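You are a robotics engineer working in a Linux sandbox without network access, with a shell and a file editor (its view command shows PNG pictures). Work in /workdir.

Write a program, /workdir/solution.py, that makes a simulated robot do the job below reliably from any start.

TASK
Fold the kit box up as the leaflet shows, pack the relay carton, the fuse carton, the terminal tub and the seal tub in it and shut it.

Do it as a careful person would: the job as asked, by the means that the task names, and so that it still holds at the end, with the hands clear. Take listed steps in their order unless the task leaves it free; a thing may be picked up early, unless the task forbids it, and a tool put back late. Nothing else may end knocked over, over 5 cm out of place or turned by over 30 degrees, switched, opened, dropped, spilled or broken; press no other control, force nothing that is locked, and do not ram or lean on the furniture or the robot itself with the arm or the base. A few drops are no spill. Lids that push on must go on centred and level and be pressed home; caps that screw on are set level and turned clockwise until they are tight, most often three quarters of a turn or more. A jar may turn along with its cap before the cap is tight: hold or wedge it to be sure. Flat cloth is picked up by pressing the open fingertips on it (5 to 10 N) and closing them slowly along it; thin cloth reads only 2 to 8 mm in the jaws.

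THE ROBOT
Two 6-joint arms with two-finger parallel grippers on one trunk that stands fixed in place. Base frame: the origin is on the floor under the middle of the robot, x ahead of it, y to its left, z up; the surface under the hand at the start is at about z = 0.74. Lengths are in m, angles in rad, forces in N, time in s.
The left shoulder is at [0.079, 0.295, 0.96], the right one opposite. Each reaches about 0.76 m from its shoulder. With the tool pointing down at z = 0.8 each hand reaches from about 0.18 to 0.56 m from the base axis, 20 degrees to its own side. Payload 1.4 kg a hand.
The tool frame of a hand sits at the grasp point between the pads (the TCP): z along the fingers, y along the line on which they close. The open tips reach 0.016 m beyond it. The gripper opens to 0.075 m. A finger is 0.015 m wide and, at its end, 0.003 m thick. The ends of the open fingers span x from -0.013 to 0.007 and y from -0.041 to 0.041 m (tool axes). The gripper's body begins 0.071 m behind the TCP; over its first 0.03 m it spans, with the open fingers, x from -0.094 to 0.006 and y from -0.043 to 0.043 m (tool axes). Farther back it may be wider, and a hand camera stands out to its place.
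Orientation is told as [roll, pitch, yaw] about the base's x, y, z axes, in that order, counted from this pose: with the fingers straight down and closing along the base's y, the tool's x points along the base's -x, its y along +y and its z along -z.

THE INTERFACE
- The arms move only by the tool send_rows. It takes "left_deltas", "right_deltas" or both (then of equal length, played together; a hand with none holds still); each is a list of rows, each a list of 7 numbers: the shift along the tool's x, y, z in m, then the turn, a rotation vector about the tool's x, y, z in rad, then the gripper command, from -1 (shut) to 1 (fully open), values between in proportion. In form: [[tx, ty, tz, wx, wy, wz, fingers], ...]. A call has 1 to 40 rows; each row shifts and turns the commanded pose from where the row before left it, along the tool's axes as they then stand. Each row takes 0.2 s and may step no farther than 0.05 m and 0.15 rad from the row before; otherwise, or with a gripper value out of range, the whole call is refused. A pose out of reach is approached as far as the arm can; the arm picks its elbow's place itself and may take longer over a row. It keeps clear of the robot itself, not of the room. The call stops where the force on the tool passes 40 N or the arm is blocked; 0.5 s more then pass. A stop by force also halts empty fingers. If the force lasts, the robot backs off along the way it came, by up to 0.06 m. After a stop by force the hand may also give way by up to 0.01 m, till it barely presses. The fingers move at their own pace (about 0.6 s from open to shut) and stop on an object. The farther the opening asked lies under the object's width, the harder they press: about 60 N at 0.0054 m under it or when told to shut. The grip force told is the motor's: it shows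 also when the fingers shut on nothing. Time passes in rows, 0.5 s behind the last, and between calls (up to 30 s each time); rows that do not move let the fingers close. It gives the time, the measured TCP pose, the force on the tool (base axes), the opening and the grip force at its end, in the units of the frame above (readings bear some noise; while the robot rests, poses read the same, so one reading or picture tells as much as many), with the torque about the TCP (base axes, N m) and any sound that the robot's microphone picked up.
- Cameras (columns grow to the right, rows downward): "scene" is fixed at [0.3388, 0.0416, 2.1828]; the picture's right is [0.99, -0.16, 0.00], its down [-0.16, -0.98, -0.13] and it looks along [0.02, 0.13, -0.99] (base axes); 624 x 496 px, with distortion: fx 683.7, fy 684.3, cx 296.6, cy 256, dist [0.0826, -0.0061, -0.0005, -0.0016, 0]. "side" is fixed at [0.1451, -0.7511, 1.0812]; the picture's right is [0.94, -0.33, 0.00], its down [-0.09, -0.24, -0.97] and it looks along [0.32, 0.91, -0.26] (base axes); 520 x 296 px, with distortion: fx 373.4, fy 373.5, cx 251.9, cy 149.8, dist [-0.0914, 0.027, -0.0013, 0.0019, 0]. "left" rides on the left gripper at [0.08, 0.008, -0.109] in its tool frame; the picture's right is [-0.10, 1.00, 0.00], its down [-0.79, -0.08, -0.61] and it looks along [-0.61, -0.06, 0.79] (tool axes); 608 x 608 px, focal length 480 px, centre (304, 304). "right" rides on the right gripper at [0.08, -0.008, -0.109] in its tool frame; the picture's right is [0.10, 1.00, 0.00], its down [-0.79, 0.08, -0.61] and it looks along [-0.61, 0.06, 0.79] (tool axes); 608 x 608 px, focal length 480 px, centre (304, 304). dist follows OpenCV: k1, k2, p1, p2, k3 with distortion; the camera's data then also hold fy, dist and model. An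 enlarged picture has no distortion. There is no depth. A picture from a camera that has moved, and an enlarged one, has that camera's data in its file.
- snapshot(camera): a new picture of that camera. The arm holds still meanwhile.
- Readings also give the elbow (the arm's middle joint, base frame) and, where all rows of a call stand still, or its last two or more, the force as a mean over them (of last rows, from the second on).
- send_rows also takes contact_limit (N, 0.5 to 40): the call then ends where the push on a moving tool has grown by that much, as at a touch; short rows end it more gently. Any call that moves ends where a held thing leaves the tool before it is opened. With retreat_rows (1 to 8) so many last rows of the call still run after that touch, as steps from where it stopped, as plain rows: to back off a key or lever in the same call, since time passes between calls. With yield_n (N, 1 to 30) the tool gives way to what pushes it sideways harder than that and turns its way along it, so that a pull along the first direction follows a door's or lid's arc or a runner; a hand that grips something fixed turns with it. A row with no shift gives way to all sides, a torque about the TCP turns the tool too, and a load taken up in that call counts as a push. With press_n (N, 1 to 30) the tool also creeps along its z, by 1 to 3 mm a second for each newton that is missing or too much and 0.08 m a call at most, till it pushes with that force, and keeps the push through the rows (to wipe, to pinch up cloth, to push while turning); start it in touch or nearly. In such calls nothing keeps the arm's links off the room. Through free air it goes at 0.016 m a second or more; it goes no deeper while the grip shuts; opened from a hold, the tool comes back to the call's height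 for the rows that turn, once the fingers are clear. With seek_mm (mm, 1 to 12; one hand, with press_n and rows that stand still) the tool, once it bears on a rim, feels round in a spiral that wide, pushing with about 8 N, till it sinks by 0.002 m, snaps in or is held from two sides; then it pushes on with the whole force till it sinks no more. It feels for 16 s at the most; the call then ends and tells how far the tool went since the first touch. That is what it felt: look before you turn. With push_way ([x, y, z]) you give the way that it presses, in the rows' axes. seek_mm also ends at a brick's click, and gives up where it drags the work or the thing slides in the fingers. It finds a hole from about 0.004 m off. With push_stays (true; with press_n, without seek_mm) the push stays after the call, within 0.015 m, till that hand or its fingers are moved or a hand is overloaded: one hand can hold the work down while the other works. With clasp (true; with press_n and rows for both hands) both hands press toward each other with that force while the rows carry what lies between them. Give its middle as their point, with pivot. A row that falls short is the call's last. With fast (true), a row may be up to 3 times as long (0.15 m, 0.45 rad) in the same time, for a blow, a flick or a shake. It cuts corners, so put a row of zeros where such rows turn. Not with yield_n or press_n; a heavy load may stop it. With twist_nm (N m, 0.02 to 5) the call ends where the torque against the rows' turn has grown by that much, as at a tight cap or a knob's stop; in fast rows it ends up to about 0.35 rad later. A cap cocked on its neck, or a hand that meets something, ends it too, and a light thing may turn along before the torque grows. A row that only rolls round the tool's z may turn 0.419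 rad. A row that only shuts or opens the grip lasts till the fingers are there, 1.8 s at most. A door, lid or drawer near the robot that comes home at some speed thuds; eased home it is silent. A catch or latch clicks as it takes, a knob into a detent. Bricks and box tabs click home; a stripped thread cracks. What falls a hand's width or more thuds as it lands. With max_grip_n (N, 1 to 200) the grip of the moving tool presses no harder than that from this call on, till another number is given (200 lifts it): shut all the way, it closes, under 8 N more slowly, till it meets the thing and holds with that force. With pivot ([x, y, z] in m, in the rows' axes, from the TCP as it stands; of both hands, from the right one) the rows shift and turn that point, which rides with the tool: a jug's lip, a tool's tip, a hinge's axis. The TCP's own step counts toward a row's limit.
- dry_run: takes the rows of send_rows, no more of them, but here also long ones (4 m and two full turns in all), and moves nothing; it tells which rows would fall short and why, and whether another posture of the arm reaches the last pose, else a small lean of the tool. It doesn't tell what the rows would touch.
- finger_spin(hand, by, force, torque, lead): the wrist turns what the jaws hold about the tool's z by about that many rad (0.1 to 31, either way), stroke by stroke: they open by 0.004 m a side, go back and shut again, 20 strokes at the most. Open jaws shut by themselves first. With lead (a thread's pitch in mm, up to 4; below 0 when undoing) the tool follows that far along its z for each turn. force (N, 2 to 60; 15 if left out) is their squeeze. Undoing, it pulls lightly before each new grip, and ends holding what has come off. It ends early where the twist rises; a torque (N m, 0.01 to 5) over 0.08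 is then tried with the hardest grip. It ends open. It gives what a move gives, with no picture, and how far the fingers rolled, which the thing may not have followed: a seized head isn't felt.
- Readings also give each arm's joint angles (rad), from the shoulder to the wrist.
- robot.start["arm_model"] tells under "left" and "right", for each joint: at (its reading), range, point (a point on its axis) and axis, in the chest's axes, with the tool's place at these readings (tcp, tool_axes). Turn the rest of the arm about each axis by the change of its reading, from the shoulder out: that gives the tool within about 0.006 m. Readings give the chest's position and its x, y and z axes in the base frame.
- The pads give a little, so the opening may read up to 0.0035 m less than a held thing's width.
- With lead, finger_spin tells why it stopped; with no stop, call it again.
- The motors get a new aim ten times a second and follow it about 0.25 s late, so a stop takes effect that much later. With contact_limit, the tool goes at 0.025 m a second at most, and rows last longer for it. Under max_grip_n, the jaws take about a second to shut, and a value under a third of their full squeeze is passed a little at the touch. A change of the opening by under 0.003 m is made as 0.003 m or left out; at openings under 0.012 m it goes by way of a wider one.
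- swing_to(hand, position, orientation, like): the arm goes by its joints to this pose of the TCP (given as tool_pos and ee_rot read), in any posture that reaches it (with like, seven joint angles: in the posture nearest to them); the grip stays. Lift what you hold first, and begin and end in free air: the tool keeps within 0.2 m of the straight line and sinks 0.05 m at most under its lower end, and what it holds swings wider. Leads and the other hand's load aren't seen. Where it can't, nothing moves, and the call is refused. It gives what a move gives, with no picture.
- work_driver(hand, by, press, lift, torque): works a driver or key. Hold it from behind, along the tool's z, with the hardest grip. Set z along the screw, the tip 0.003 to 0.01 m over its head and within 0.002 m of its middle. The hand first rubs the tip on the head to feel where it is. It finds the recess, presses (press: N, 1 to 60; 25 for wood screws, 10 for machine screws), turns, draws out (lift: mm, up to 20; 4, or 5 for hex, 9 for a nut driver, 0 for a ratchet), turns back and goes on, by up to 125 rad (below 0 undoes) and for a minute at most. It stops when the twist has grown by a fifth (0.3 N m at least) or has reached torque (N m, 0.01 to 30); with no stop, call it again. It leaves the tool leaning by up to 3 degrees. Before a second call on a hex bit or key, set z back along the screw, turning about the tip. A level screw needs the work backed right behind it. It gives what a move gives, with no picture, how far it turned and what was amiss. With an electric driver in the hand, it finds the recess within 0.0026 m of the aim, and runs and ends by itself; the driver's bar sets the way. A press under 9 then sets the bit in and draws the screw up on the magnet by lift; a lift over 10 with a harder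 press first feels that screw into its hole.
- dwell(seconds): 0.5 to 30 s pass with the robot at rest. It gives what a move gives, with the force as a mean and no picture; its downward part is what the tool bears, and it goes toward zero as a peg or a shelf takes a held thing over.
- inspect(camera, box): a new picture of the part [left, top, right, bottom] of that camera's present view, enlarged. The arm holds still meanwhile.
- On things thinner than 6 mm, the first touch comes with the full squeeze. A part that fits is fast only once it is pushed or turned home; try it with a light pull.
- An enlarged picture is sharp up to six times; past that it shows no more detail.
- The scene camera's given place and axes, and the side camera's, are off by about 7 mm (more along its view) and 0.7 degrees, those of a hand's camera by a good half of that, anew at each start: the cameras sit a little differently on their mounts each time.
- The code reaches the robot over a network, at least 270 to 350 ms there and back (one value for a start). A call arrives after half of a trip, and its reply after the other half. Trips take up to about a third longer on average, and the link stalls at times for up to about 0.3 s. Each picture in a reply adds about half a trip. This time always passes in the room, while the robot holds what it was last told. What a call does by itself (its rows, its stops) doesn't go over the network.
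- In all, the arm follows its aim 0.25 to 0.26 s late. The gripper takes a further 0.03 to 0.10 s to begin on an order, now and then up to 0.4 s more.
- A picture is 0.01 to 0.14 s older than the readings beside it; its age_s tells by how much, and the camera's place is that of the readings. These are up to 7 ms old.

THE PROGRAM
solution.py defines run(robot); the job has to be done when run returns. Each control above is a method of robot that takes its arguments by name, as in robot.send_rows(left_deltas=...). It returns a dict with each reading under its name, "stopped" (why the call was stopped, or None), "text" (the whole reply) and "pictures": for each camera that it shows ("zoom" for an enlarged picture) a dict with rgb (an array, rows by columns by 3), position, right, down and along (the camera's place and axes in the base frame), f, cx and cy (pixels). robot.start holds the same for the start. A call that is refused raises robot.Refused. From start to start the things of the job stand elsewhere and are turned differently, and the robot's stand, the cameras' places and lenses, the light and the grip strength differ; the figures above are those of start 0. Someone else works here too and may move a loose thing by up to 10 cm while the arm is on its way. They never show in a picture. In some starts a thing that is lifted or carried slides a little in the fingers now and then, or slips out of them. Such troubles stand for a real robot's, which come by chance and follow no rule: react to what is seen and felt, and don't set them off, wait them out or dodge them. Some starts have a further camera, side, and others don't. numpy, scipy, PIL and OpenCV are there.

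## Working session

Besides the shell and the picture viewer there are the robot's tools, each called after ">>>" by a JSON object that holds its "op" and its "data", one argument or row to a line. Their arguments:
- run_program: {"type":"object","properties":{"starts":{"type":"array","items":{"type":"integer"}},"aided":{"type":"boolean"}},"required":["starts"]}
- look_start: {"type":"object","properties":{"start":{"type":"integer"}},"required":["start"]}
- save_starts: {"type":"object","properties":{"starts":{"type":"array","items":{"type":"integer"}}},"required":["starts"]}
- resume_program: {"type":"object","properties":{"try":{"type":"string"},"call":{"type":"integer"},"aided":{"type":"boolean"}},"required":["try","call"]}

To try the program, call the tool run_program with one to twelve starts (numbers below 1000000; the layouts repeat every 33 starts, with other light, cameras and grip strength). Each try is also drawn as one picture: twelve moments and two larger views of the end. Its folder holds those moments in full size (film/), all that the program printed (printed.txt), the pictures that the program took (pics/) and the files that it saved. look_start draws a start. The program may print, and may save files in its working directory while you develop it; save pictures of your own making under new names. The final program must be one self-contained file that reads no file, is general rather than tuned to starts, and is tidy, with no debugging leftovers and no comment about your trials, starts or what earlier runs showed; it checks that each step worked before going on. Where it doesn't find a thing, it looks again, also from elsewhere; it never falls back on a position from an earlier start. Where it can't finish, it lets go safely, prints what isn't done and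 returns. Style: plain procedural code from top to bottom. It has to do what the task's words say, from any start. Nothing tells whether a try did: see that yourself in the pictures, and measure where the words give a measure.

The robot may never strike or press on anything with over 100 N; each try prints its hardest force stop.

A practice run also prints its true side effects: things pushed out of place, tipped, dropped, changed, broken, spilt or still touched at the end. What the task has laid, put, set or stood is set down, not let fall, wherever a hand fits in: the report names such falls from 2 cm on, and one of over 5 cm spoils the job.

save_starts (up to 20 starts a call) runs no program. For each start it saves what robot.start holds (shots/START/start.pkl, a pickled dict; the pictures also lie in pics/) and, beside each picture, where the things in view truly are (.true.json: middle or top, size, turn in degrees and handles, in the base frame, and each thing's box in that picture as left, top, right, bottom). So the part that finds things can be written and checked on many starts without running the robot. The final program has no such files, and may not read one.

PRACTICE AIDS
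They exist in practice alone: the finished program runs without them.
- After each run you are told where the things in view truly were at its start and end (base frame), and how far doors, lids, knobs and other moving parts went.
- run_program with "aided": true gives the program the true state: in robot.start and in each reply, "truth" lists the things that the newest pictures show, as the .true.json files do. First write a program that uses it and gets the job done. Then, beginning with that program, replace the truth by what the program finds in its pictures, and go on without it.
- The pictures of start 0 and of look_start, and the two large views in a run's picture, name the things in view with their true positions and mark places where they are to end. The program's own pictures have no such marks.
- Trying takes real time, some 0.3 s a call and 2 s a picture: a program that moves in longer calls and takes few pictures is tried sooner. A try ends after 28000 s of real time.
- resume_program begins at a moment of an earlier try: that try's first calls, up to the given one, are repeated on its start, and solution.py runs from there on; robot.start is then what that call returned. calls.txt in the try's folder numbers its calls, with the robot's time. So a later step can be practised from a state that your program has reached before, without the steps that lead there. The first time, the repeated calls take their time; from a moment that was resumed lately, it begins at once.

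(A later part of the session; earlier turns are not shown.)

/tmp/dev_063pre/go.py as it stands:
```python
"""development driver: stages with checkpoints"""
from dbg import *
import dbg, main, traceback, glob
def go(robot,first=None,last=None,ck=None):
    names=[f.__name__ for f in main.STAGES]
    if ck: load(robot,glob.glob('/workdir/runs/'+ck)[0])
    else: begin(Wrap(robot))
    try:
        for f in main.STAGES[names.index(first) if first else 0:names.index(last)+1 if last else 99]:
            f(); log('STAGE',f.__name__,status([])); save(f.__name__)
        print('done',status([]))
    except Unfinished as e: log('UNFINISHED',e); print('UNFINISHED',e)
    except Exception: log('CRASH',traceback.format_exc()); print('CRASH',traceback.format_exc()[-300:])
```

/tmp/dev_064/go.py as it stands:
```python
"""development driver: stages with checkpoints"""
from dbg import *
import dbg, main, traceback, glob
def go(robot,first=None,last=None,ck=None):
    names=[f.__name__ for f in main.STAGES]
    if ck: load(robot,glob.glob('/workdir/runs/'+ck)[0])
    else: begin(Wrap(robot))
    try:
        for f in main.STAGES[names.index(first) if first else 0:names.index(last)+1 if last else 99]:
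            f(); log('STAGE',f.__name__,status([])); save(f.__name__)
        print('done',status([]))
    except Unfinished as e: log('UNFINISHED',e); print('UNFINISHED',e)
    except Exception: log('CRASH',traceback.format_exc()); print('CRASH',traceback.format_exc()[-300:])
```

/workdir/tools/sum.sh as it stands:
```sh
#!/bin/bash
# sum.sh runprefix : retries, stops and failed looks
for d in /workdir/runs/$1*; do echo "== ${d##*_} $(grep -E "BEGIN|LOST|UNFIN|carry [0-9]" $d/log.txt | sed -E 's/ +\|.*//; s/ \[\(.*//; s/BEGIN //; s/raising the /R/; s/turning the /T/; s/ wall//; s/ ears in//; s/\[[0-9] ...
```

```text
truly, parts that move: kit box right side turns from 90 (shut) to 0 (open) degrees: 0 at the start, -0.1 to 143 on the way, 89.1 at the end; kit box right back ear turns from 90 (shut) to 0 (open) degrees: 0 at the start, -19.8 to 151.1 on the way, 89.3 at the end; kit box right front ear turns from 90 (shut) to 0 (open) degrees: -0 at the start, -19.9 to 155.6 on the way, 89.5 at the end; kit box right lid wing turns from 90 (shut) to 0 (open) degrees: 0 at the start, 0 to 165.2 on the way, 97.6 at the end; kit box back wall turns from 90 (shut) to 0 (open) degrees: -0 at the start, -0.4 to 90.6 on the way, 87.1 at the end; kit box lid turns from 90 (shut) to 0 (open) degrees: -0 at the start, -0 to 93.1 on the way, 93.1 at the end; kit box front wall turns from 90 (shut) to 0 (open) degrees: -0 at the start, -0 to 103 on the way, 89.5 at the end; kit box wall top turns from 90 (shut) to 0 (open) degrees: -0 at the start, -0 to 94 on the way, 78.4 at the end
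done  | rside=89 lside=89 rfe=90 lfe=90 front=90 top=78 inner=100 rwing=98 lwing=96 flap=86 (379 3 741 y-95 t0)

start 56: the program ran to its end; ended at 1321 s after 546 calls; force stops 0; side effects: none; picture: runs/076_start56/film.png
truly, at the start (base frame, m): kit box middle [0.423, 0.029, 0.741], turned -113.0 degrees; relay carton middle [0.249, 0.201, 0.755], turned -45.0 degrees; kit box inside top [0.424, 0.029, 0.743], turned -113.0 degrees; fuse carton middle [0.412, 0.371, 0.75], turned 13.0 degrees; terminal tub middle [0.438, -0.219, 0.753], turned 116.0 degrees; seal tub middle [0.313, -0.192, 0.751], turned 69.0 degrees; kit box left front ear middle [0.381, 0.164, 0.741], turned to -0.0 degrees (shut 90.0, open 0.0); kit box right front ear middle [0.298, -0.035, 0.741], turned to -0.0 degrees (shut 90.0, open 0.0); kit box right side middle [0.381, -0.07, 0.741], turned to 0.0 degrees (shut 90.0, open 0.0); kit box left side middle [0.465, 0.129, 0.741], turned to 0.0 degrees (shut 90.0, open 0.0); kit box wall top middle [0.319, 0.073, 0.741], turned to -0.0 degrees (shut 90.0, open 0.0); kit box front wall middle [0.341, 0.064, 0.741], turned to -0.0 degrees (shut 90.0, open 0.0); kit box inner wall middle [0.296, 0.083, 0.741], turned to 0.0 degrees (shut 90.0, open 0.0); kit box right back ear middle [0.462, -0.104, 0.741], turned to 0.0 degrees (shut 90.0, open 0.0); kit box left back ear middle [0.545, 0.095, 0.741], turned to 0.0 degrees (shut 90.0, open 0.0); kit box back wall middle [0.504, -0.005, 0.741], turned to -0.0 degrees (shut 90.0, open 0.0)
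truly, at the end (base frame, m): kit box middle [0.381, 0.004, 0.741], turned -93.0 degrees; relay carton middle [0.405, 0.045, 0.758], turned -93.0 degrees; kit box inside top [0.382, 0.004, 0.743], turned -93.0 degrees; fuse carton middle [0.359, 0.044, 0.753], turned -94.0 degrees; terminal tub middle [0.4, -0.043, 0.756], turned 29.0 degrees; seal tub middle [0.357, -0.013, 0.754], turned -65.0 degrees; kit box left front ear middle [0.321, 0.068, 0.763], turned to 89.5 degrees (shut 90.0, open 0.0); kit box right front ear middle [0.314, -0.052, 0.763], turned to 89.5 degrees (shut 90.0, open 0.0); kit box right side middle [0.375, -0.082, 0.763], turned to 89.0 degrees (shut 90.0, open 0.0); kit box left side middle [0.386, 0.091, 0.763], turned to 89.0 degrees (shut 90.0, open 0.0); kit box right lid wing middle [0.38, -0.077, 0.769], turned to 94.3 degrees (shut 90.0, open 0.0); kit box left lid wing middle [0.389, 0.084, 0.77], turned to 97.7 degrees (shut 90.0, open 0.0); kit box wall top middle [0.317, 0.008, 0.785], turned to 76.3 degrees (shut 90.0, open 0.0); kit box front wall middle [0.314, 0.008, 0.763], turned to 89.5 degrees (shut 90.0, open 0.0); kit box lid flap middle [0.325, 0.008, 0.769], turned to 87.3 degrees (shut 90.0, open 0.0); kit box inner wall middle [0.321, 0.008, 0.765], turned to 102.5 degrees (shut 90.0, open 0.0)
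truly, parts that move: kit box left front ear turns from 90 (shut) to 0 (open) degrees: -0 at the start, -18.2 to 145.6 on the way, 89.5 at the end; kit box right front ear turns from 90 (shut) to 0 (open) degrees: -0 at the start, -24.9 to 143.6 on the way, 89.5 at the end; kit box right side turns from 90 (shut) to 0 (open) degrees: 0 at the start, 0 to 144.9 on the way, 89 at the end; kit box left side turns from 90 (shut) to 0 (open) degrees: 0 at the start, 0 to 142.5 on the way, 89 at the end; kit box wall top turns from 90 (shut) to 0 (open) degrees: -0 at the start, -0 to 80 on the way, 76.3 at the end; kit box front wall turns from 90 (shut) to 0 (open) degrees: -0 at the start, -0 to 92.3 on the way, 89.5 at the end; kit box inner wall turns from 90 (shut) to 0 (open) degrees: 0 at the start, 0 to 123 on the way, 102.5 at the end; kit box right back ear turns from 90 (shut) to 0 (open) degrees: 0 at the start, -24.8 to 145.3 on the way, 89.3 at the end
done  | rside=89 lside=89 rfe=90 lfe=90 front=90 top=76 inner=102 rwing=94 lwing=98 flap=87 (381 4 741 y-93 t0)

start 57: the program ran to its end; ended at 549 s after 221 calls; force stops 0; side effects: none; picture: runs/076_start57/film.png
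truly, at the start (base frame, m): kit box middle [0.393, 0.037, 0.741], turned -81.0 degrees; relay carton middle [0.569, 0.239, 0.755], turned -139.0 degrees; kit box inside top [0.395, 0.038, 0.743], turned -81.0 degrees; fuse carton middle [0.562, 0.323, 0.75], turned -135.0 degrees; terminal tub middle [0.363, -0.221, 0.753], turned -41.0 degrees; seal tub middle [0.435, -0.215, 0.751], turned 36.0 degrees; kit box right front ear middle [0.321, -0.084, 0.741], turned to -0.0 degrees (shut 90.0, open 0.0); kit box right side middle [0.411, -0.069, 0.741], turned to 0.0 degrees (shut 90.0, open 0.0); kit box front wall middle [0.306, 0.023, 0.741], turned to -0.0 degrees (shut 90.0, open 0.0); kit box wall top middle [0.281, 0.019, 0.741], turned to -0.0 degrees (shut 90.0, open 0.0); kit box inner wall middle [0.257, 0.015, 0.741], turned to -0.0 degrees (shut 90.0, open 0.0); kit box right back ear middle [0.497, -0.055, 0.741], turned to 0.0 degrees (shut 90.0, open 0.0); kit box back wall middle [0.48, 0.052, 0.741], turned to -0.0 degrees (shut 90.0, open 0.0); kit box left front ear middle [0.286, 0.129, 0.741], turned to -0.0 degrees (shut 90.0, open 0.0); kit box left side middle [0.375, 0.144, 0.741], turned to 0.0 degrees (shut 90.0, open 0.0); kit box right lid wing middle [0.58, -0.031, 0.741], turned to 0.0 degrees (shut 90.0, open 0.0)
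truly, at the end (base frame, m): kit box middle [0.446, -0.024, 0.742], turned -93.0 degrees; relay carton middle [0.411, 0.346, 0.755], turned -172.0 degrees; kit box inside top [0.448, -0.024, 0.743], turned -93.0 degrees; fuse carton middle [0.562, 0.323, 0.75], turned -135.0 degrees; terminal tub middle [0.415, -0.3, 0.753], turned -54.0 degrees; seal tub middle [0.45, -0.37, 0.751], turned 115.0 degrees; kit box right front ear middle [0.352, -0.113, 0.763], turned to -9.6 degrees (shut 90.0, open 0.0); kit box right side middle [0.442, -0.112, 0.763], turned to 85.9 degrees (shut 90.0, open 0.0); kit box left front ear middle [0.384, 0.043, 0.768], turned to 87.1 degrees (shut 90.0, open 0.0); kit box inner wall middle [0.309, -0.018, 0.742], turned to 0.0 degrees (shut 90.0, open 0.0); kit box wall top middle [0.333, -0.019, 0.742], turned to 0.0 degrees (shut 90.0, open 0.0); kit box front wall middle [0.358, -0.02, 0.742], turned to 0.0 degrees (shut 90.0, open 0.0); kit box left side middle [0.45, 0.067, 0.763], turned to 77.8 degrees (shut 90.0, open 0.0); kit box right back ear middle [0.529, -0.12, 0.763], turned to -9.6 degrees (shut 90.0, open 0.0); kit box left back ear middle [0.538, 0.063, 0.762], turned to 0.3 degrees (shut 90.0, open 0.0)
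truly, parts that move: kit box right front ear turns from 90 (shut) to 0 (open) degrees: -0 at the start, -22.8 to -0 on the way, -9.6 at the end; kit box right side turns from 90 (shut) to 0 (open) degrees: 0 at the start, -0.1 to 144.1 on the way, 85.9 at the end; kit box front wall turns from 90 (shut) to 0 (open) degrees: -0 at the start, -0 to -0 on the way, 0 at the end; kit box wall top turns from 90 (shut) to 0 (open) degrees: -0 at the start, -0 to -0 on the way, 0 at the end; kit box inner wall turns from 90 (shut) to 0 (open) degrees: -0 at the start, -0 to -0 on the way, 0 at the end; kit box right back ear turns from 90 (shut) to 0 (open) degrees: 0 at the start, -22.8 to 0 on the way, -9.6 at the end; kit box back wall turns from 90 (shut) to 0 (open) degrees: -0 at the start, -0.3 to -0 on the way, 0 at the end; kit box left front ear turns from 90 (shut) to 0 (open) degrees: -0 at the start, -27.9 to 145.6 on the way, 87.1 at the end
UNFINISHED turning the left ears in did not work

start 58: the program ran to its end; ended at 1148 s after 490 calls; force stops 0; side effects: none; picture: runs/076_start58/film.png
truly, at the start (base frame, m): kit box middle [0.471, 0.042, 0.741], turned -94.0 degrees; relay carton middle [0.504, 0.287, 0.755], turned 21.0 degrees; kit box inside top [0.473, 0.041, 0.743], turned -94.0 degrees; fuse carton middle [0.42, 0.233, 0.75], turned 161.0 degrees; terminal tub middle [0.626, -0.196, 0.753], turned 57.0 degrees; seal tub middle [0.54, -0.162, 0.751], turned 83.0 degrees; kit box left front ear middle [0.389, 0.156, 0.741], turned to -0.0 degrees (shut 90.0, open 0.0); kit box left side middle [0.479, 0.149, 0.741], turned to 0.0 degrees (shut 90.0, open 0.0); kit box inner wall middle [0.334, 0.052,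 0.741], turned to 0.0 degrees (shut 90.0, open 0.0); kit box wall top middle [0.358, 0.05, 0.741], turned to -0.0 degrees (shut 90.0, open 0.0); kit box front wall middle [0.383, 0.048, 0.741], turned to -0.0 degrees (shut 90.0, open 0.0); kit box left back ear middle [0.566, 0.143, 0.741], turned to 0.0 degrees (shut 90.0, open 0.0); kit box right front ear middle [0.373, -0.059, 0.741], turned to -0.0 degrees (shut 90.0, open 0.0); kit box back wall middle [0.559, 0.035, 0.741], turned to -0.0 degrees (shut 90.0, open 0.0); kit box right side middle [0.463, -0.066, 0.741], turned to 0.0 degrees (shut 90.0, open 0.0); kit box left lid wing middle [0.652, 0.126, 0.741], turned to 0.0 degrees (shut 90.0, open 0.0)
truly, at the end (base frame, m): kit box middle [0.376, 0.002, 0.741], turned -94.0 degrees; relay carton middle [0.401, 0.039, 0.758], turned -94.0 degrees; kit box inside top [0.378, 0.002, 0.743], turned -94.0 degrees; fuse carton middle [0.354, 0.036, 0.753], turned 86.0 degrees; terminal tub middle [0.395, -0.047, 0.756], turned -140.0 degrees; seal tub middle [0.351, -0.017, 0.754], turned -55.0 degrees; kit box left front ear middle [0.316, 0.066, 0.763], turned to 89.5 degrees (shut 90.0, open 0.0); kit box right front ear middle [0.309, -0.053, 0.763], turned to 89.5 degrees (shut 90.0, open 0.0); kit box right side middle [0.37, -0.084, 0.763], turned to 89.1 degrees (shut 90.0, open 0.0); kit box right lid wing middle [0.375, -0.078, 0.768], turned to 96.1 degrees (shut 90.0, open 0.0); kit box left side middle [0.381, 0.089, 0.763], turned to 89.1 degrees (shut 90.0, open 0.0); kit box left lid wing middle [0.385, 0.082, 0.768], turned to 97.8 degrees (shut 90.0, open 0.0); kit box wall top middle [0.312, 0.006, 0.785], turned to 80.7 degrees (shut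 90.0, open 0.0); kit box front wall middle [0.309, 0.006, 0.763], turned to 89.4 degrees (shut 90.0, open 0.0); kit box inner wall middle [0.316, 0.006, 0.764], turned to 98.2 degrees (shut 90.0, open 0.0); kit box lid flap middle [0.321, 0.006, 0.767], turned to 86.4 degrees (shut 90.0, open 0.0)
truly, parts that move: kit box left front ear turns from 90 (shut) to 0 (open) degrees: -0 at the start, -27.2 to 146.7 on the way, 89.5 at the end; kit box left side turns from 90 (shut) to 0 (open) degrees: 0 at the start, -0.1 to 145.7 on the way, 89.1 at the end; kit box inner wall turns from 90 (shut) to 0 (open) degrees: 0 at the start, 0 to 110.5 on the way, 98.2 at the end; kit box wall top turns from 90 (shut) to 0 (open) degrees: -0 at the start, -0 to 98.3 on the way, 80.7 at the end; kit box front wall turns from 90 (shut) to 0 (open) degrees: -0 at the start, -0 to 90.9 on the way, 89.4 at the end; kit box left back ear turns from 90 (shut) to 0 (open) degrees: 0 at the start, -27.1 to 150.7 on the way, 89.5 at the end; kit box right front ear turns from 90 (shut) to 0 (open) degrees: -0 at the start, -27.7 to 142.8 on the way, 89.5 at the end; kit box back wall turns from 90 (shut) to 0 (open) degrees: -0 at the start, -0.4 to 90.6 on the way, 87.1 at the end
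done  | rside=89 lside=89 rfe=90 lfe=90 front=89 top=81 inner=98 rwing=96 lwing=98 flap=86 (376 2 741 y-94 t0)

start 61: the program ran to its end; ended at 1225 s after 522 calls; force stops 0; side effects: none; picture: runs/076_start61/film.png
truly, at the start (base frame, m): kit box middle [0.297, -0.1, 0.741], turned -95.0 degrees; relay carton middle [0.507, 0.176, 0.755], turned -149.0 degrees; kit box inside top [0.299, -0.1, 0.743], turned -95.0 degrees; fuse carton middle [0.341, 0.222, 0.75], turned -114.0 degrees; terminal tub middle [0.382, -0.38, 0.753], turned -134.0 degrees; seal tub middle [0.431, -0.296, 0.751], turned 36.0 degrees; kit box left side middle [0.306, 0.008, 0.741], turned to 0.0 degrees (shut 90.0, open 0.0); kit box left front ear middle [0.216, 0.016, 0.741], turned to -0.0 degrees (shut 90.0, open 0.0); kit box left back ear middle [0.393, 0.0, 0.741], turned to 0.0 degrees (shut 90.0, open 0.0); kit box front wall middle [0.209, -0.092, 0.741], turned to -0.0 degrees (shut 90.0, open 0.0); kit box wall top middle [0.184, -0.09, 0.741], turned to -0.0 degrees (shut 90.0, open 0.0); kit box right side middle [0.288, -0.207, 0.741], turned to 0.0 degrees (shut 90.0, open 0.0); kit box back wall middle [0.385, -0.107, 0.741], turned to -0.0 degrees (shut 90.0, open 0.0); kit box right front ear middle [0.198, -0.2, 0.741], turned to -0.0 degrees (shut 90.0, open 0.0); kit box right back ear middle [0.375, -0.215, 0.741], turned to 0.0 degrees (shut 90.0, open 0.0); kit box left lid wing middle [0.479, -0.017, 0.741], turned to 0.0 degrees (shut 90.0, open 0.0)
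truly, at the end (base frame, m): kit box middle [0.384, 0.006, 0.741], turned -94.0 degrees; relay carton middle [0.41, 0.042, 0.758], turned 87.0 degrees; kit box inside top [0.385, 0.006, 0.743], turned -94.0 degrees; fuse carton middle [0.364, 0.043, 0.753], turned -95.0 degrees; terminal tub middle [0.4, -0.039, 0.756], turned 144.0 degrees; seal tub middle [0.357, -0.008, 0.754], turned -79.0 degrees; kit box left front ear middle [0.324, 0.07, 0.763], turned to 89.5 degrees (shut 90.0, open 0.0); kit box right front ear middle [0.316, -0.05, 0.763], turned to 89.5 degrees (shut 90.0, open 0.0); kit box left side middle [0.389, 0.092, 0.763], turned to 89.1 degrees (shut 90.0, open 0.0); kit box right side middle [0.378, -0.081, 0.763], turned to 89.1 degrees (shut 90.0, open 0.0); kit box left lid wing middle [0.393, 0.086, 0.768], turned to 96.1 degrees (shut 90.0, open 0.0); kit box right lid wing middle [0.383, -0.074, 0.768], turned to 97.0 degrees (shut 90.0, open 0.0); kit box wall top middle [0.32, 0.01, 0.785], turned to 79.7 degrees (shut 90.0, open 0.0); kit box front wall middle [0.317, 0.01, 0.763], turned to 89.4 degrees (shut 90.0, open 0.0); kit box inner wall middle [0.324, 0.01, 0.765], turned to 99.2 degrees (shut 90.0, open 0.0); kit box lid flap middle [0.328, 0.01, 0.767], turned to 86.4 degrees (shut 90.0, open 0.0)
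truly, parts that move: kit box left side turns from 90 (shut) to 0 (open) degrees: 0 at the start, -0.1 to 142.7 on the way, 89.1 at the end; kit box left front ear turns from 90 (shut) to 0 (open) degrees: -0 at the start, -18.8 to 144.7 on the way, 89.5 at the end; kit box left back ear turns from 90 (shut) to 0 (open) degrees: 0 at the start, -18.7 to 151.4 on the way, 89.6 at the end; kit box front wall turns from 90 (shut) to 0 (open) degrees: -0 at the start, -0 to 91 on the way, 89.4 at the end; kit box wall top turns from 90 (shut) to 0 (open) degrees: -0 at the start, -0 to 97.9 on the way, 79.7 at the end; kit box right side turns from 90 (shut) to 0 (open) degrees: 0 at the start, -0.1 to 144.9 on the way, 89.1 at the end; kit box back wall turns from 90 (shut) to 0 (open) degrees: -0 at the start, -0.5 to 90.6 on the way, 87.1 at the end; kit box right front ear turns from 90 (shut) to 0 (open) degrees: -0 at the start, -24.9 to 144.6 on the way, 89.5 at the end
done  | rside=89 lside=89 rfe=90 lfe=90 front=89 top=80 inner=99 rwing=97 lwing=96 flap=86 (384 6 741 y-94 t0)

start 62: the program ran to its end; ended at 1201 s after 503 calls; force stops 0; side effects: none; picture: runs/076_start62/film.png
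truly, at the start (base frame, m): kit box middle [0.449, 0.027, 0.741], turned -107.0 degrees; relay carton middle [0.457, 0.205, 0.755], turned -33.0 degrees; kit box inside top [0.451, 0.026, 0.743], turned -107.0 degrees; fuse carton middle [0.367, 0.242, 0.75], turned -13.0 degrees; terminal tub middle [0.333, -0.176, 0.753], turned 36.0 degrees; seal tub middle [0.541, -0.216, 0.751], turned -82.0 degrees; kit box right front ear middle [0.331, -0.05, 0.741], turned to -0.0 degrees (shut 90.0, open 0.0); kit box left front ear middle [0.395, 0.157, 0.741], turned to -0.0 degrees (shut 90.0, open 0.0); kit box right side middle [0.417, -0.077, 0.741], turned to 0.0 degrees (shut 90.0, open 0.0); kit box left side middle [0.481, 0.13, 0.741], turned to 0.0 degrees (shut 90.0, open 0.0); kit box front wall middle [0.365, 0.053, 0.741], turned to -0.0 degrees (shut 90.0, open 0.0); kit box wall top middle [0.341, 0.06, 0.741], turned to -0.0 degrees (shut 90.0, open 0.0); kit box inner wall middle [0.318, 0.067, 0.741], turned to -0.0 degrees (shut 90.0, open 0.0); kit box right back ear middle [0.501, -0.102, 0.741], turned to 0.0 degrees (shut 90.0, open 0.0); kit box left back ear middle [0.565, 0.104, 0.741], turned to 0.0 degrees (shut 90.0, open 0.0); kit box back wall middle [0.534, 0.001, 0.741], turned to -0.0 degrees (shut 90.0, open 0.0)
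truly, at the end (base frame, m): kit box middle [0.371, -0.002, 0.741], turned -91.0 degrees; relay carton middle [0.394, 0.033, 0.758], turned -90.0 degrees; kit box inside top [0.372, -0.002, 0.743], turned -91.0 degrees; fuse carton middle [0.348, 0.035, 0.753], turned -91.0 degrees; terminal tub middle [0.393, -0.045, 0.756], turned -86.0 degrees; seal tub middle [0.35, -0.021, 0.754], turned 173.0 degrees; kit box left front ear middle [0.309, 0.059, 0.763], turned to 89.5 degrees (shut 90.0, open 0.0); kit box right front ear middle [0.306, -0.06, 0.763], turned to 89.5 degrees (shut 90.0, open 0.0); kit box right side middle [0.369, -0.089, 0.763], turned to 89.0 degrees (shut 90.0, open 0.0); kit box left side middle [0.373, 0.085, 0.763], turned to 89.0 degrees (shut 90.0, open 0.0); kit box right lid wing middle [0.373, -0.083, 0.769], turned to 95.2 degrees (shut 90.0, open 0.0); kit box left lid wing middle [0.377, 0.078, 0.769], turned to 96.9 degrees (shut 90.0, open 0.0); kit box wall top middle [0.307, 0.0, 0.785], turned to 79.5 degrees (shut 90.0, open 0.0); kit box front wall middle [0.304, 0.0, 0.763], turned to 89.4 degrees (shut 90.0, open 0.0); kit box lid flap middle [0.315, -0.001, 0.768], turned to 87.1 degrees (shut 90.0, open 0.0); kit box inner wall middle [0.311, -0.001, 0.765], turned to 99.4 degrees (shut 90.0, open 0.0)
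truly, parts that move: kit box right front ear turns from 90 (shut) to 0 (open) degrees: -0 at the start, -26.1 to 143.5 on the way, 89.5 at the end; kit box left front ear turns from 90 (shut) to 0 (open) degrees: -0 at the start, -19.3 to 146.8 on the way, 89.5 at the end; kit box right side turns from 90 (shut) to 0 (open) degrees: 0 at the start, 0 to 145.3 on the way, 89 at the end; kit box left side turns from 90 (shut) to 0 (open) degrees: 0 at the start, 0 to 142.9 on the way, 89 at the end; kit box front wall turns from 90 (shut) to 0 (open) degrees: -0 at the start, -0 to 91.8 on the way, 89.4 at the end; kit box wall top turns from 90 (shut) to 0 (open) degrees: -0 at the start, -0 to 98.3 on the way, 79.5 at the end; kit box inner wall turns from 90 (shut) to 0 (open) degrees: -0 at the start, -0 to 110.9 on the way, 99.4 at the end; kit box right back ear turns from 90 (shut) to 0 (open) degrees: 0 at the start, -26 to 149.1 on the way, 89.3 at the end
done  | rside=89 lside=89 rfe=90 lfe=90 front=89 top=80 inner=99 rwing=95 lwing=97 flap=87 (371 -2 741 y-91 t0)

start 64: the program ran to its end; ended at 1109 s after 469 calls; force stops 0; side effects: none; picture: runs/076_start64/film.png
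truly, at the start (base frame, m): kit box middle [0.449, -0.089, 0.741], turned -93.0 degrees; relay carton middle [0.554, 0.172, 0.755], turned -77.0 degrees; kit box inside top [0.451, -0.089, 0.743], turned -93.0 degrees; fuse carton middle [0.398, 0.132, 0.75], turned 155.0 degrees; terminal tub middle [0.496, -0.476, 0.753], turned -68.0 degrees; seal tub middle [0.479, -0.356, 0.751], turned -120.0 degrees; kit box right front ear middle [0.352, -0.191, 0.741], turned to -0.0 degrees (shut 90.0, open 0.0); kit box right side middle [0.442, -0.197, 0.741], turned to 0.0 degrees (shut 90.0, open 0.0); kit box wall top middle [0.336, -0.082, 0.741], turned to -0.0 degrees (shut 90.0, open 0.0); kit box inner wall middle [0.312, -0.08, 0.741], turned to -0.0 degrees (shut 90.0, open 0.0); kit box front wall middle [0.361, -0.083, 0.741], turned to -0.0 degrees (shut 90.0, open 0.0); kit box right back ear middle [0.53, -0.202, 0.741], turned to 0.0 degrees (shut 90.0, open 0.0); kit box back wall middle [0.537, -0.094, 0.741], turned to -0.0 degrees (shut 90.0, open 0.0); kit box left front ear middle [0.365, 0.024, 0.741], turned to -0.0 degrees (shut 90.0, open 0.0); kit box left side middle [0.456, 0.019, 0.741], turned to 0.0 degrees (shut 90.0, open 0.0); kit box right lid wing middle [0.617, -0.197, 0.741], turned to 0.0 degrees (shut 90.0, open 0.0)
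truly, at the end (base frame, m): kit box middle [0.38, -0.001, 0.741], turned -93.0 degrees; relay carton middle [0.404, 0.039, 0.758], turned -93.0 degrees; kit box inside top [0.382, -0.001, 0.743], turned -93.0 degrees; fuse carton middle [0.359, 0.04, 0.753], turned 86.0 degrees; terminal tub middle [0.397, -0.045, 0.756], turned 138.0 degrees; seal tub middle [0.355, -0.019, 0.754], turned 63.0 degrees; kit box left front ear middle [0.32, 0.062, 0.763], turned to 89.5 degrees (shut 90.0, open 0.0); kit box right front ear middle [0.314, -0.057, 0.763], turned to 89.5 degrees (shut 90.0, open 0.0); kit box right side middle [0.376, -0.088, 0.763], turned to 89.0 degrees (shut 90.0, open 0.0); kit box left side middle [0.385, 0.086, 0.763], turned to 89.0 degrees (shut 90.0, open 0.0); kit box right lid wing middle [0.38, -0.081, 0.77], turned to 96.5 degrees (shut 90.0, open 0.0); kit box left lid wing middle [0.388, 0.079, 0.77], turned to 98.0 degrees (shut 90.0, open 0.0); kit box wall top middle [0.317, 0.002, 0.785], turned to 79.9 degrees (shut 90.0, open 0.0); kit box front wall middle [0.314, 0.003, 0.763], turned to 89.4 degrees (shut 90.0, open 0.0); kit box lid flap middle [0.325, 0.002, 0.771], turned to 87.6 degrees (shut 90.0, open 0.0); kit box inner wall middle [0.321, 0.002, 0.765], turned to 99.0 degrees (shut 90.0, open 0.0)
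truly, parts that move: kit box right front ear turns from 90 (shut) to 0 (open) degrees: -0 at the start, -23.1 to 147.2 on the way, 89.5 at the end; kit box right side turns from 90 (shut) to 0 (open) degrees: 0 at the start, 0 to 144.2 on the way, 89 at the end; kit box wall top turns from 90 (shut) to 0 (open) degrees: -0 at the start, -0 to 98.4 on the way, 79.9 at the end; kit box inner wall turns from 90 (shut) to 0 (open) degrees: -0 at the start, -0 to 109 on the way, 99 at the end; kit box front wall turns from 90 (shut) to 0 (open) degrees: -0 at the start, -0 to 91 on the way, 89.4 at the end; kit box right back ear turns from 90 (shut) to 0 (open) degrees: 0 at the start, -23.1 to 147 on the way, 89.3 at the end; kit box back wall turns from 90 (shut) to 0 (open) degrees: -0 at the start, -0.4 to 90.6 on the way, 86.9 at the end; kit box left front ear turns from 90 (shut) to 0 (open) degrees: -0 at the start, -24.6 to 140.5 on the way, 89.5 at the end
done  | rside=89 lside=89 rfe=90 lfe=90 front=89 top=80 inner=99 rwing=96 lwing=98 flap=88 (380 -1 741 y-93 t0)

start 65: the program ran to its end; ended at 1184 s after 518 calls; force stops 0; side effects: none; picture: runs/076_start65/film.png
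truly, at the start (base frame, m): kit box middle [0.481, -0.219, 0.741], turned -82.0 degrees; relay carton middle [0.382, -0.025, 0.755], turned -78.0 degrees; kit box inside top [0.482, -0.219, 0.743], turned -82.0 degrees; fuse carton middle [0.535, 0.153, 0.75], turned 11.0 degrees; terminal tub middle [0.316, -0.363, 0.753], turned 11.0 degrees; seal tub middle [0.316, -0.473, 0.751], turned -12.0 degrees; kit box right front ear middle [0.407, -0.339, 0.741], turned to -0.0 degrees (shut 90.0, open 0.0); kit box inner wall middle [0.344, -0.239, 0.741], turned to 0.0 degrees (shut 90.0, open 0.0); kit box right side middle [0.496, -0.326, 0.741], turned to 0.0 degrees (shut 90.0, open 0.0); kit box wall top middle [0.369, -0.235, 0.741], turned to -0.0 degrees (shut 90.0, open 0.0); kit box front wall middle [0.393, -0.232, 0.741], turned to -0.0 degrees (shut 90.0, open 0.0); kit box right back ear middle [0.583, -0.313, 0.741], turned to 0.0 degrees (shut 90.0, open 0.0); kit box left front ear middle [0.375, -0.125, 0.741], turned to -0.0 degrees (shut 90.0, open 0.0); kit box back wall middle [0.568, -0.206, 0.741], turned to -0.0 degrees (shut 90.0, open 0.0); kit box left side middle [0.465, -0.112, 0.741], turned to 0.0 degrees (shut 90.0, open 0.0); kit box right lid wing middle [0.667, -0.29, 0.741], turned to 0.0 degrees (shut 90.0, open 0.0)
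truly, at the end (base frame, m): kit box middle [0.382, 0.003, 0.741], turned -94.0 degrees; relay carton middle [0.407, 0.038, 0.758], turned -95.0 degrees; kit box inside top [0.384, 0.003, 0.743], turned -94.0 degrees; fuse carton middle [0.361, 0.039, 0.753], turned -95.0 degrees; terminal tub middle [0.4, -0.043, 0.756], turned -80.0 degrees; seal tub middle [0.359, -0.014, 0.754], turned -163.0 degrees; kit box left front ear middle [0.324, 0.068, 0.763], turned to 89.5 degrees (shut 90.0, open 0.0); kit box right front ear middle [0.314, -0.052, 0.763], turned to 89.5 degrees (shut 90.0, open 0.0); kit box right side middle [0.376, -0.083, 0.763], turned to 88.9 degrees (shut 90.0, open 0.0); kit box right lid wing middle [0.38, -0.077, 0.773], turned to 97.7 degrees (shut 90.0, open 0.0); kit box left side middle [0.389, 0.09, 0.763], turned to 88.9 degrees (shut 90.0, open 0.0); kit box left lid wing middle [0.392, 0.083, 0.773], turned to 97.8 degrees (shut 90.0, open 0.0); kit box wall top middle [0.319, 0.008, 0.785], turned to 80.2 degrees (shut 90.0, open 0.0); kit box lid flap middle [0.327, 0.007, 0.776], turned to 89.2 degrees (shut 90.0, open 0.0); kit box front wall middle [0.316, 0.008, 0.763], turned to 89.4 degrees (shut 90.0, open 0.0); kit box inner wall middle [0.323, 0.008, 0.765], turned to 98.7 degrees (shut 90.0, open 0.0)
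truly, parts that move: kit box right front ear turns from 90 (shut) to 0 (open) degrees: -0 at the start, -22.4 to 145.6 on the way, 89.5 at the end; kit box inner wall turns from 90 (shut) to 0 (open) degrees: 0 at the start, 0 to 108.1 on the way, 98.7 at the end; kit box right side turns from 90 (shut) to 0 (open) degrees: 0 at the start, 0 to 144 on the way, 88.9 at the end; kit box wall top turns from 90 (shut) to 0 (open) degrees: -0 at the start, -0 to 98.4 on the way, 80.2 at the end; kit box front wall turns from 90 (shut) to 0 (open) degrees: -0 at the start, -0 to 91.3 on the way, 89.4 at the end; kit box right back ear turns from 90 (shut) to 0 (open) degrees: 0 at the start, -22.4 to 147.6 on the way, 89.3 at the end; kit box left front ear turns from 90 (shut) to 0 (open) degrees: -0 at the start, -14.6 to 146.4 on the way, 89.5 at the end; kit box back wall turns from 90 (shut) to 0 (open) degrees: -0 at the start, -0.5 to 90.6 on the way, 86.7 at the end
done  | rside=89 lside=89 rfe=90 lfe=90 front=89 top=80 inner=99 rwing=98 lwing=98 flap=89 (382 3 741 y-94 t0)

start 55: the program ran to its end; ended at 1503 s after 696 calls; force stops 0; side effects: none; picture: runs/076_start55/film.png
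truly, at the start (base frame, m): kit box middle [0.318, -0.168, 0.741], turned -92.0 degrees; relay carton middle [0.382, 0.103, 0.755], turned -36.0 degrees; kit box inside top [0.32, -0.168, 0.743], turned -92.0 degrees; fuse carton middle [0.232, 0.05, 0.75], turned -104.0 degrees; terminal tub middle [0.25, -0.416, 0.753], turned 47.0 degrees; seal tub middle [0.489, -0.402, 0.751], turned -142.0 degrees; kit box left front ear middle [0.231, -0.058, 0.741], turned to -0.0 degrees (shut 90.0, open 0.0); kit box left side middle [0.321, -0.06, 0.741], turned to 0.0 degrees (shut 90.0, open 0.0); kit box right front ear middle [0.225, -0.273, 0.741], turned to -0.0 degrees (shut 90.0, open 0.0); kit box front wall middle [0.23, -0.166, 0.741], turned to -0.0 degrees (shut 90.0, open 0.0); kit box right side middle [0.315, -0.276, 0.741], turned to 0.0 degrees (shut 90.0, open 0.0); kit box wall top middle [0.205, -0.165, 0.741], turned to -0.0 degrees (shut 90.0, open 0.0); kit box left back ear middle [0.409, -0.062, 0.741], turned to 0.0 degrees (shut 90.0, open 0.0); kit box inner wall middle [0.181, -0.164, 0.741], turned to 0.0 degrees (shut 90.0, open 0.0); kit box back wall middle [0.407, -0.17, 0.741], turned to -0.0 degrees (shut 90.0, open 0.0); kit box right back ear middle [0.403, -0.278, 0.741], turned to 0.0 degrees (shut 90.0, open 0.0)
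truly, at the end (base frame, m): kit box middle [0.353, -0.059, 0.741], turned -93.0 degrees; relay carton middle [0.375, -0.025, 0.758], turned -93.0 degrees; kit box inside top [0.355, -0.059, 0.743], turned -93.0 degrees; fuse carton middle [0.416, -0.362, 0.75], turned 170.0 degrees; terminal tub middle [0.25, -0.416, 0.753], turned 47.0 degrees; seal tub middle [0.354, -0.48, 0.751], turned -83.0 degrees; kit box right front ear middle [0.287, -0.115, 0.763], turned to 89.6 degrees (shut 90.0, open 0.0); kit box right side middle [0.349, -0.145, 0.763], turned to 90.0 degrees (shut 90.0, open 0.0); kit box wall top middle [0.29, -0.056, 0.785], turned to 80.1 degrees (shut 90.0, open 0.0); kit box front wall middle [0.287, -0.056, 0.763], turned to 89.4 degrees (shut 90.0, open 0.0); kit box inner wall middle [0.294, -0.056, 0.765], turned to 98.8 degrees (shut 90.0, open 0.0); kit box right lid wing middle [0.463, -0.144, 0.835], turned to 96.1 degrees (shut 90.0, open 0.0); kit box right back ear middle [0.415, -0.124, 0.763], turned to 87.7 degrees (shut 90.0, open 0.0); kit box left front ear middle [0.293, 0.003, 0.762], turned to 89.6 degrees (shut 90.0, open 0.0); kit box left side middle [0.357, 0.027, 0.763], turned to 91.7 degrees (shut 90.0, open 0.0); kit box lid flap middle [0.495, -0.065, 0.893], turned to 69.3 degrees (shut 90.0, open 0.0)
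truly, parts that move: kit box left front ear turns from 90 (shut) to 0 (open) degrees: -0 at the start, -27.9 to 137.6 on the way, 89.6 at the end; kit box left side turns from 90 (shut) to 0 (open) degrees: 0 at the start, -0.1 to 146.4 on the way, 91.7 at the end; kit box right front ear turns from 90 (shut) to 0 (open) degrees: -0 at the start, -20.8 to 141.1 on the way, 89.6 at the end; kit box front wall turns from 90 (shut) to 0 (open) degrees: -0 at the start, -0 to 92.6 on the way, 89.4 at the end; kit box right side turns from 90 (shut) to 0 (open) degrees: 0 at the start, 0 to 143.4 on the way, 90 at the end; kit box wall top turns from 90 (shut) to 0 (open) degrees: -0 at the start, -0 to 98.3 on the way, 80.1 at the end; kit box left back ear turns from 90 (shut) to 0 (open) degrees: 0 at the start, -27.9 to 155.5 on the way, 90 at the end; kit box inner wall turns from 90 (shut) to 0 (open) degrees: 0 at the start, 0 to 110.4 on the way, 98.8 at the end
UNFINISHED the fuse carton and the terminal tub and the seal tub could not be packed

start 93: the program ran to its end; ended at 1299 s after 579 calls; force stops 0; side effects: none; picture: runs/076_start93/film.png
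truly, at the start (base frame, m): kit box middle [0.465, -0.22, 0.741], turned -90.0 degrees; relay carton middle [0.461, 0.196, 0.755], turned -62.0 degrees; kit box inside top [0.467, -0.22, 0.743], turned -90.0 degrees; fuse carton middle [0.349, 0.018, 0.75], turned -109.0 degrees; terminal tub middle [0.41, -0.432, 0.753], turned 106.0 degrees; seal tub middle [0.274, -0.354, 0.751], turned -154.0 degrees; kit box right front ear middle [0.375, -0.329, 0.741], turned to -0.0 degrees (shut 90.0, open 0.0); kit box inner wall middle [0.327, -0.221, 0.741], turned to 0.0 degrees (shut 90.0, open 0.0); kit box wall top middle [0.352, -0.221, 0.741], turned to -0.0 degrees (shut 90.0, open 0.0); kit box front wall middle [0.377, -0.221, 0.741], turned to -0.0 degrees (shut 90.0, open 0.0); kit box left front ear middle [0.374, -0.113, 0.741], turned to -0.0 degrees (shut 90.0, open 0.0); kit box right side middle [0.466, -0.329, 0.741], turned to 0.0 degrees (shut 90.0, open 0.0); kit box left side middle [0.464, -0.112, 0.741], turned to 0.0 degrees (shut 90.0, open 0.0); kit box right back ear middle [0.553, -0.328, 0.741], turned to 0.0 degrees (shut 90.0, open 0.0); kit box back wall middle [0.553, -0.22, 0.741], turned to -0.0 degrees (shut 90.0, open 0.0); kit box left back ear middle [0.552, -0.112, 0.741], turned to 0.0 degrees (shut 90.0, open 0.0)
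truly, at the end (base frame, m): kit box middle [0.387, -0.005, 0.741], turned -91.0 degrees; relay carton middle [0.41, 0.032, 0.758], turned -91.0 degrees; kit box inside top [0.388, -0.005, 0.743], turned -91.0 degrees; fuse carton middle [0.36, 0.04, 0.753], turned -91.0 degrees; terminal tub middle [0.406, -0.052, 0.756], turned 51.0 degrees; seal tub middle [0.362, -0.026, 0.754], turned 67.0 degrees; kit box right front ear middle [0.322, -0.064, 0.763], turned to 89.5 degrees (shut 90.0, open 0.0); kit box left front ear middle [0.325, 0.056, 0.763], turned to 89.5 degrees (shut 90.0, open 0.0); kit box right side middle [0.385, -0.092, 0.763], turned to 89.1 degrees (shut 90.0, open 0.0); kit box right lid wing middle [0.389, -0.085, 0.769], turned to 97.6 degrees (shut 90.0, open 0.0); kit box left side middle [0.389, 0.082, 0.763], turned to 89.1 degrees (shut 90.0, open 0.0); kit box left lid wing middle [0.393, 0.075, 0.769], turned to 96.7 degrees (shut 90.0, open 0.0); kit box wall top middle [0.323, -0.004, 0.785], turned to 80.2 degrees (shut 90.0, open 0.0); kit box front wall middle [0.32, -0.004, 0.763], turned to 89.4 degrees (shut 90.0, open 0.0); kit box inner wall middle [0.327, -0.004, 0.765], turned to 98.7 degrees (shut 90.0, open 0.0); kit box lid flap middle [0.331, -0.004, 0.767], turned to 86.5 degrees (shut 90.0, open 0.0)
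truly, parts that move: kit box right front ear turns from 90 (shut) to 0 (open) degrees: -0 at the start, -20.6 to 147.2 on the way, 89.5 at the end; kit box inner wall turns from 90 (shut) to 0 (open) degrees: 0 at the start, 0 to 108.7 on the way, 98.7 at the end; kit box wall top turns from 90 (shut) to 0 (open) degrees: -0 at the start, -0 to 98.4 on the way, 80.2 at the end; kit box front wall turns from 90 (shut) to 0 (open) degrees: -0 at the start, -0 to 90.8 on the way, 89.4 at the end; kit box left front ear turns from 90 (shut) to 0 (open) degrees: -0 at the start, -25.4 to 144.2 on the way, 89.5 at the end; kit box right side turns from 90 (shut) to 0 (open) degrees: 0 at the start, 0 to 143.3 on the way, 89.1 at the end; kit box left side turns from 90 (shut) to 0 (open) degrees: 0 at the start, 0 to 145.1 on the way, 89.1 at the end; kit box right back ear turns from 90 (shut) to 0 (open) degrees: 0 at the start, -20.6 to 149.4 on the way, 89.4 at the end
done  | rside=89 lside=89 rfe=90 lfe=90 front=89 top=80 inner=99 rwing=98 lwing=97 flap=86 (387 -5 741 y-91 t0)
```

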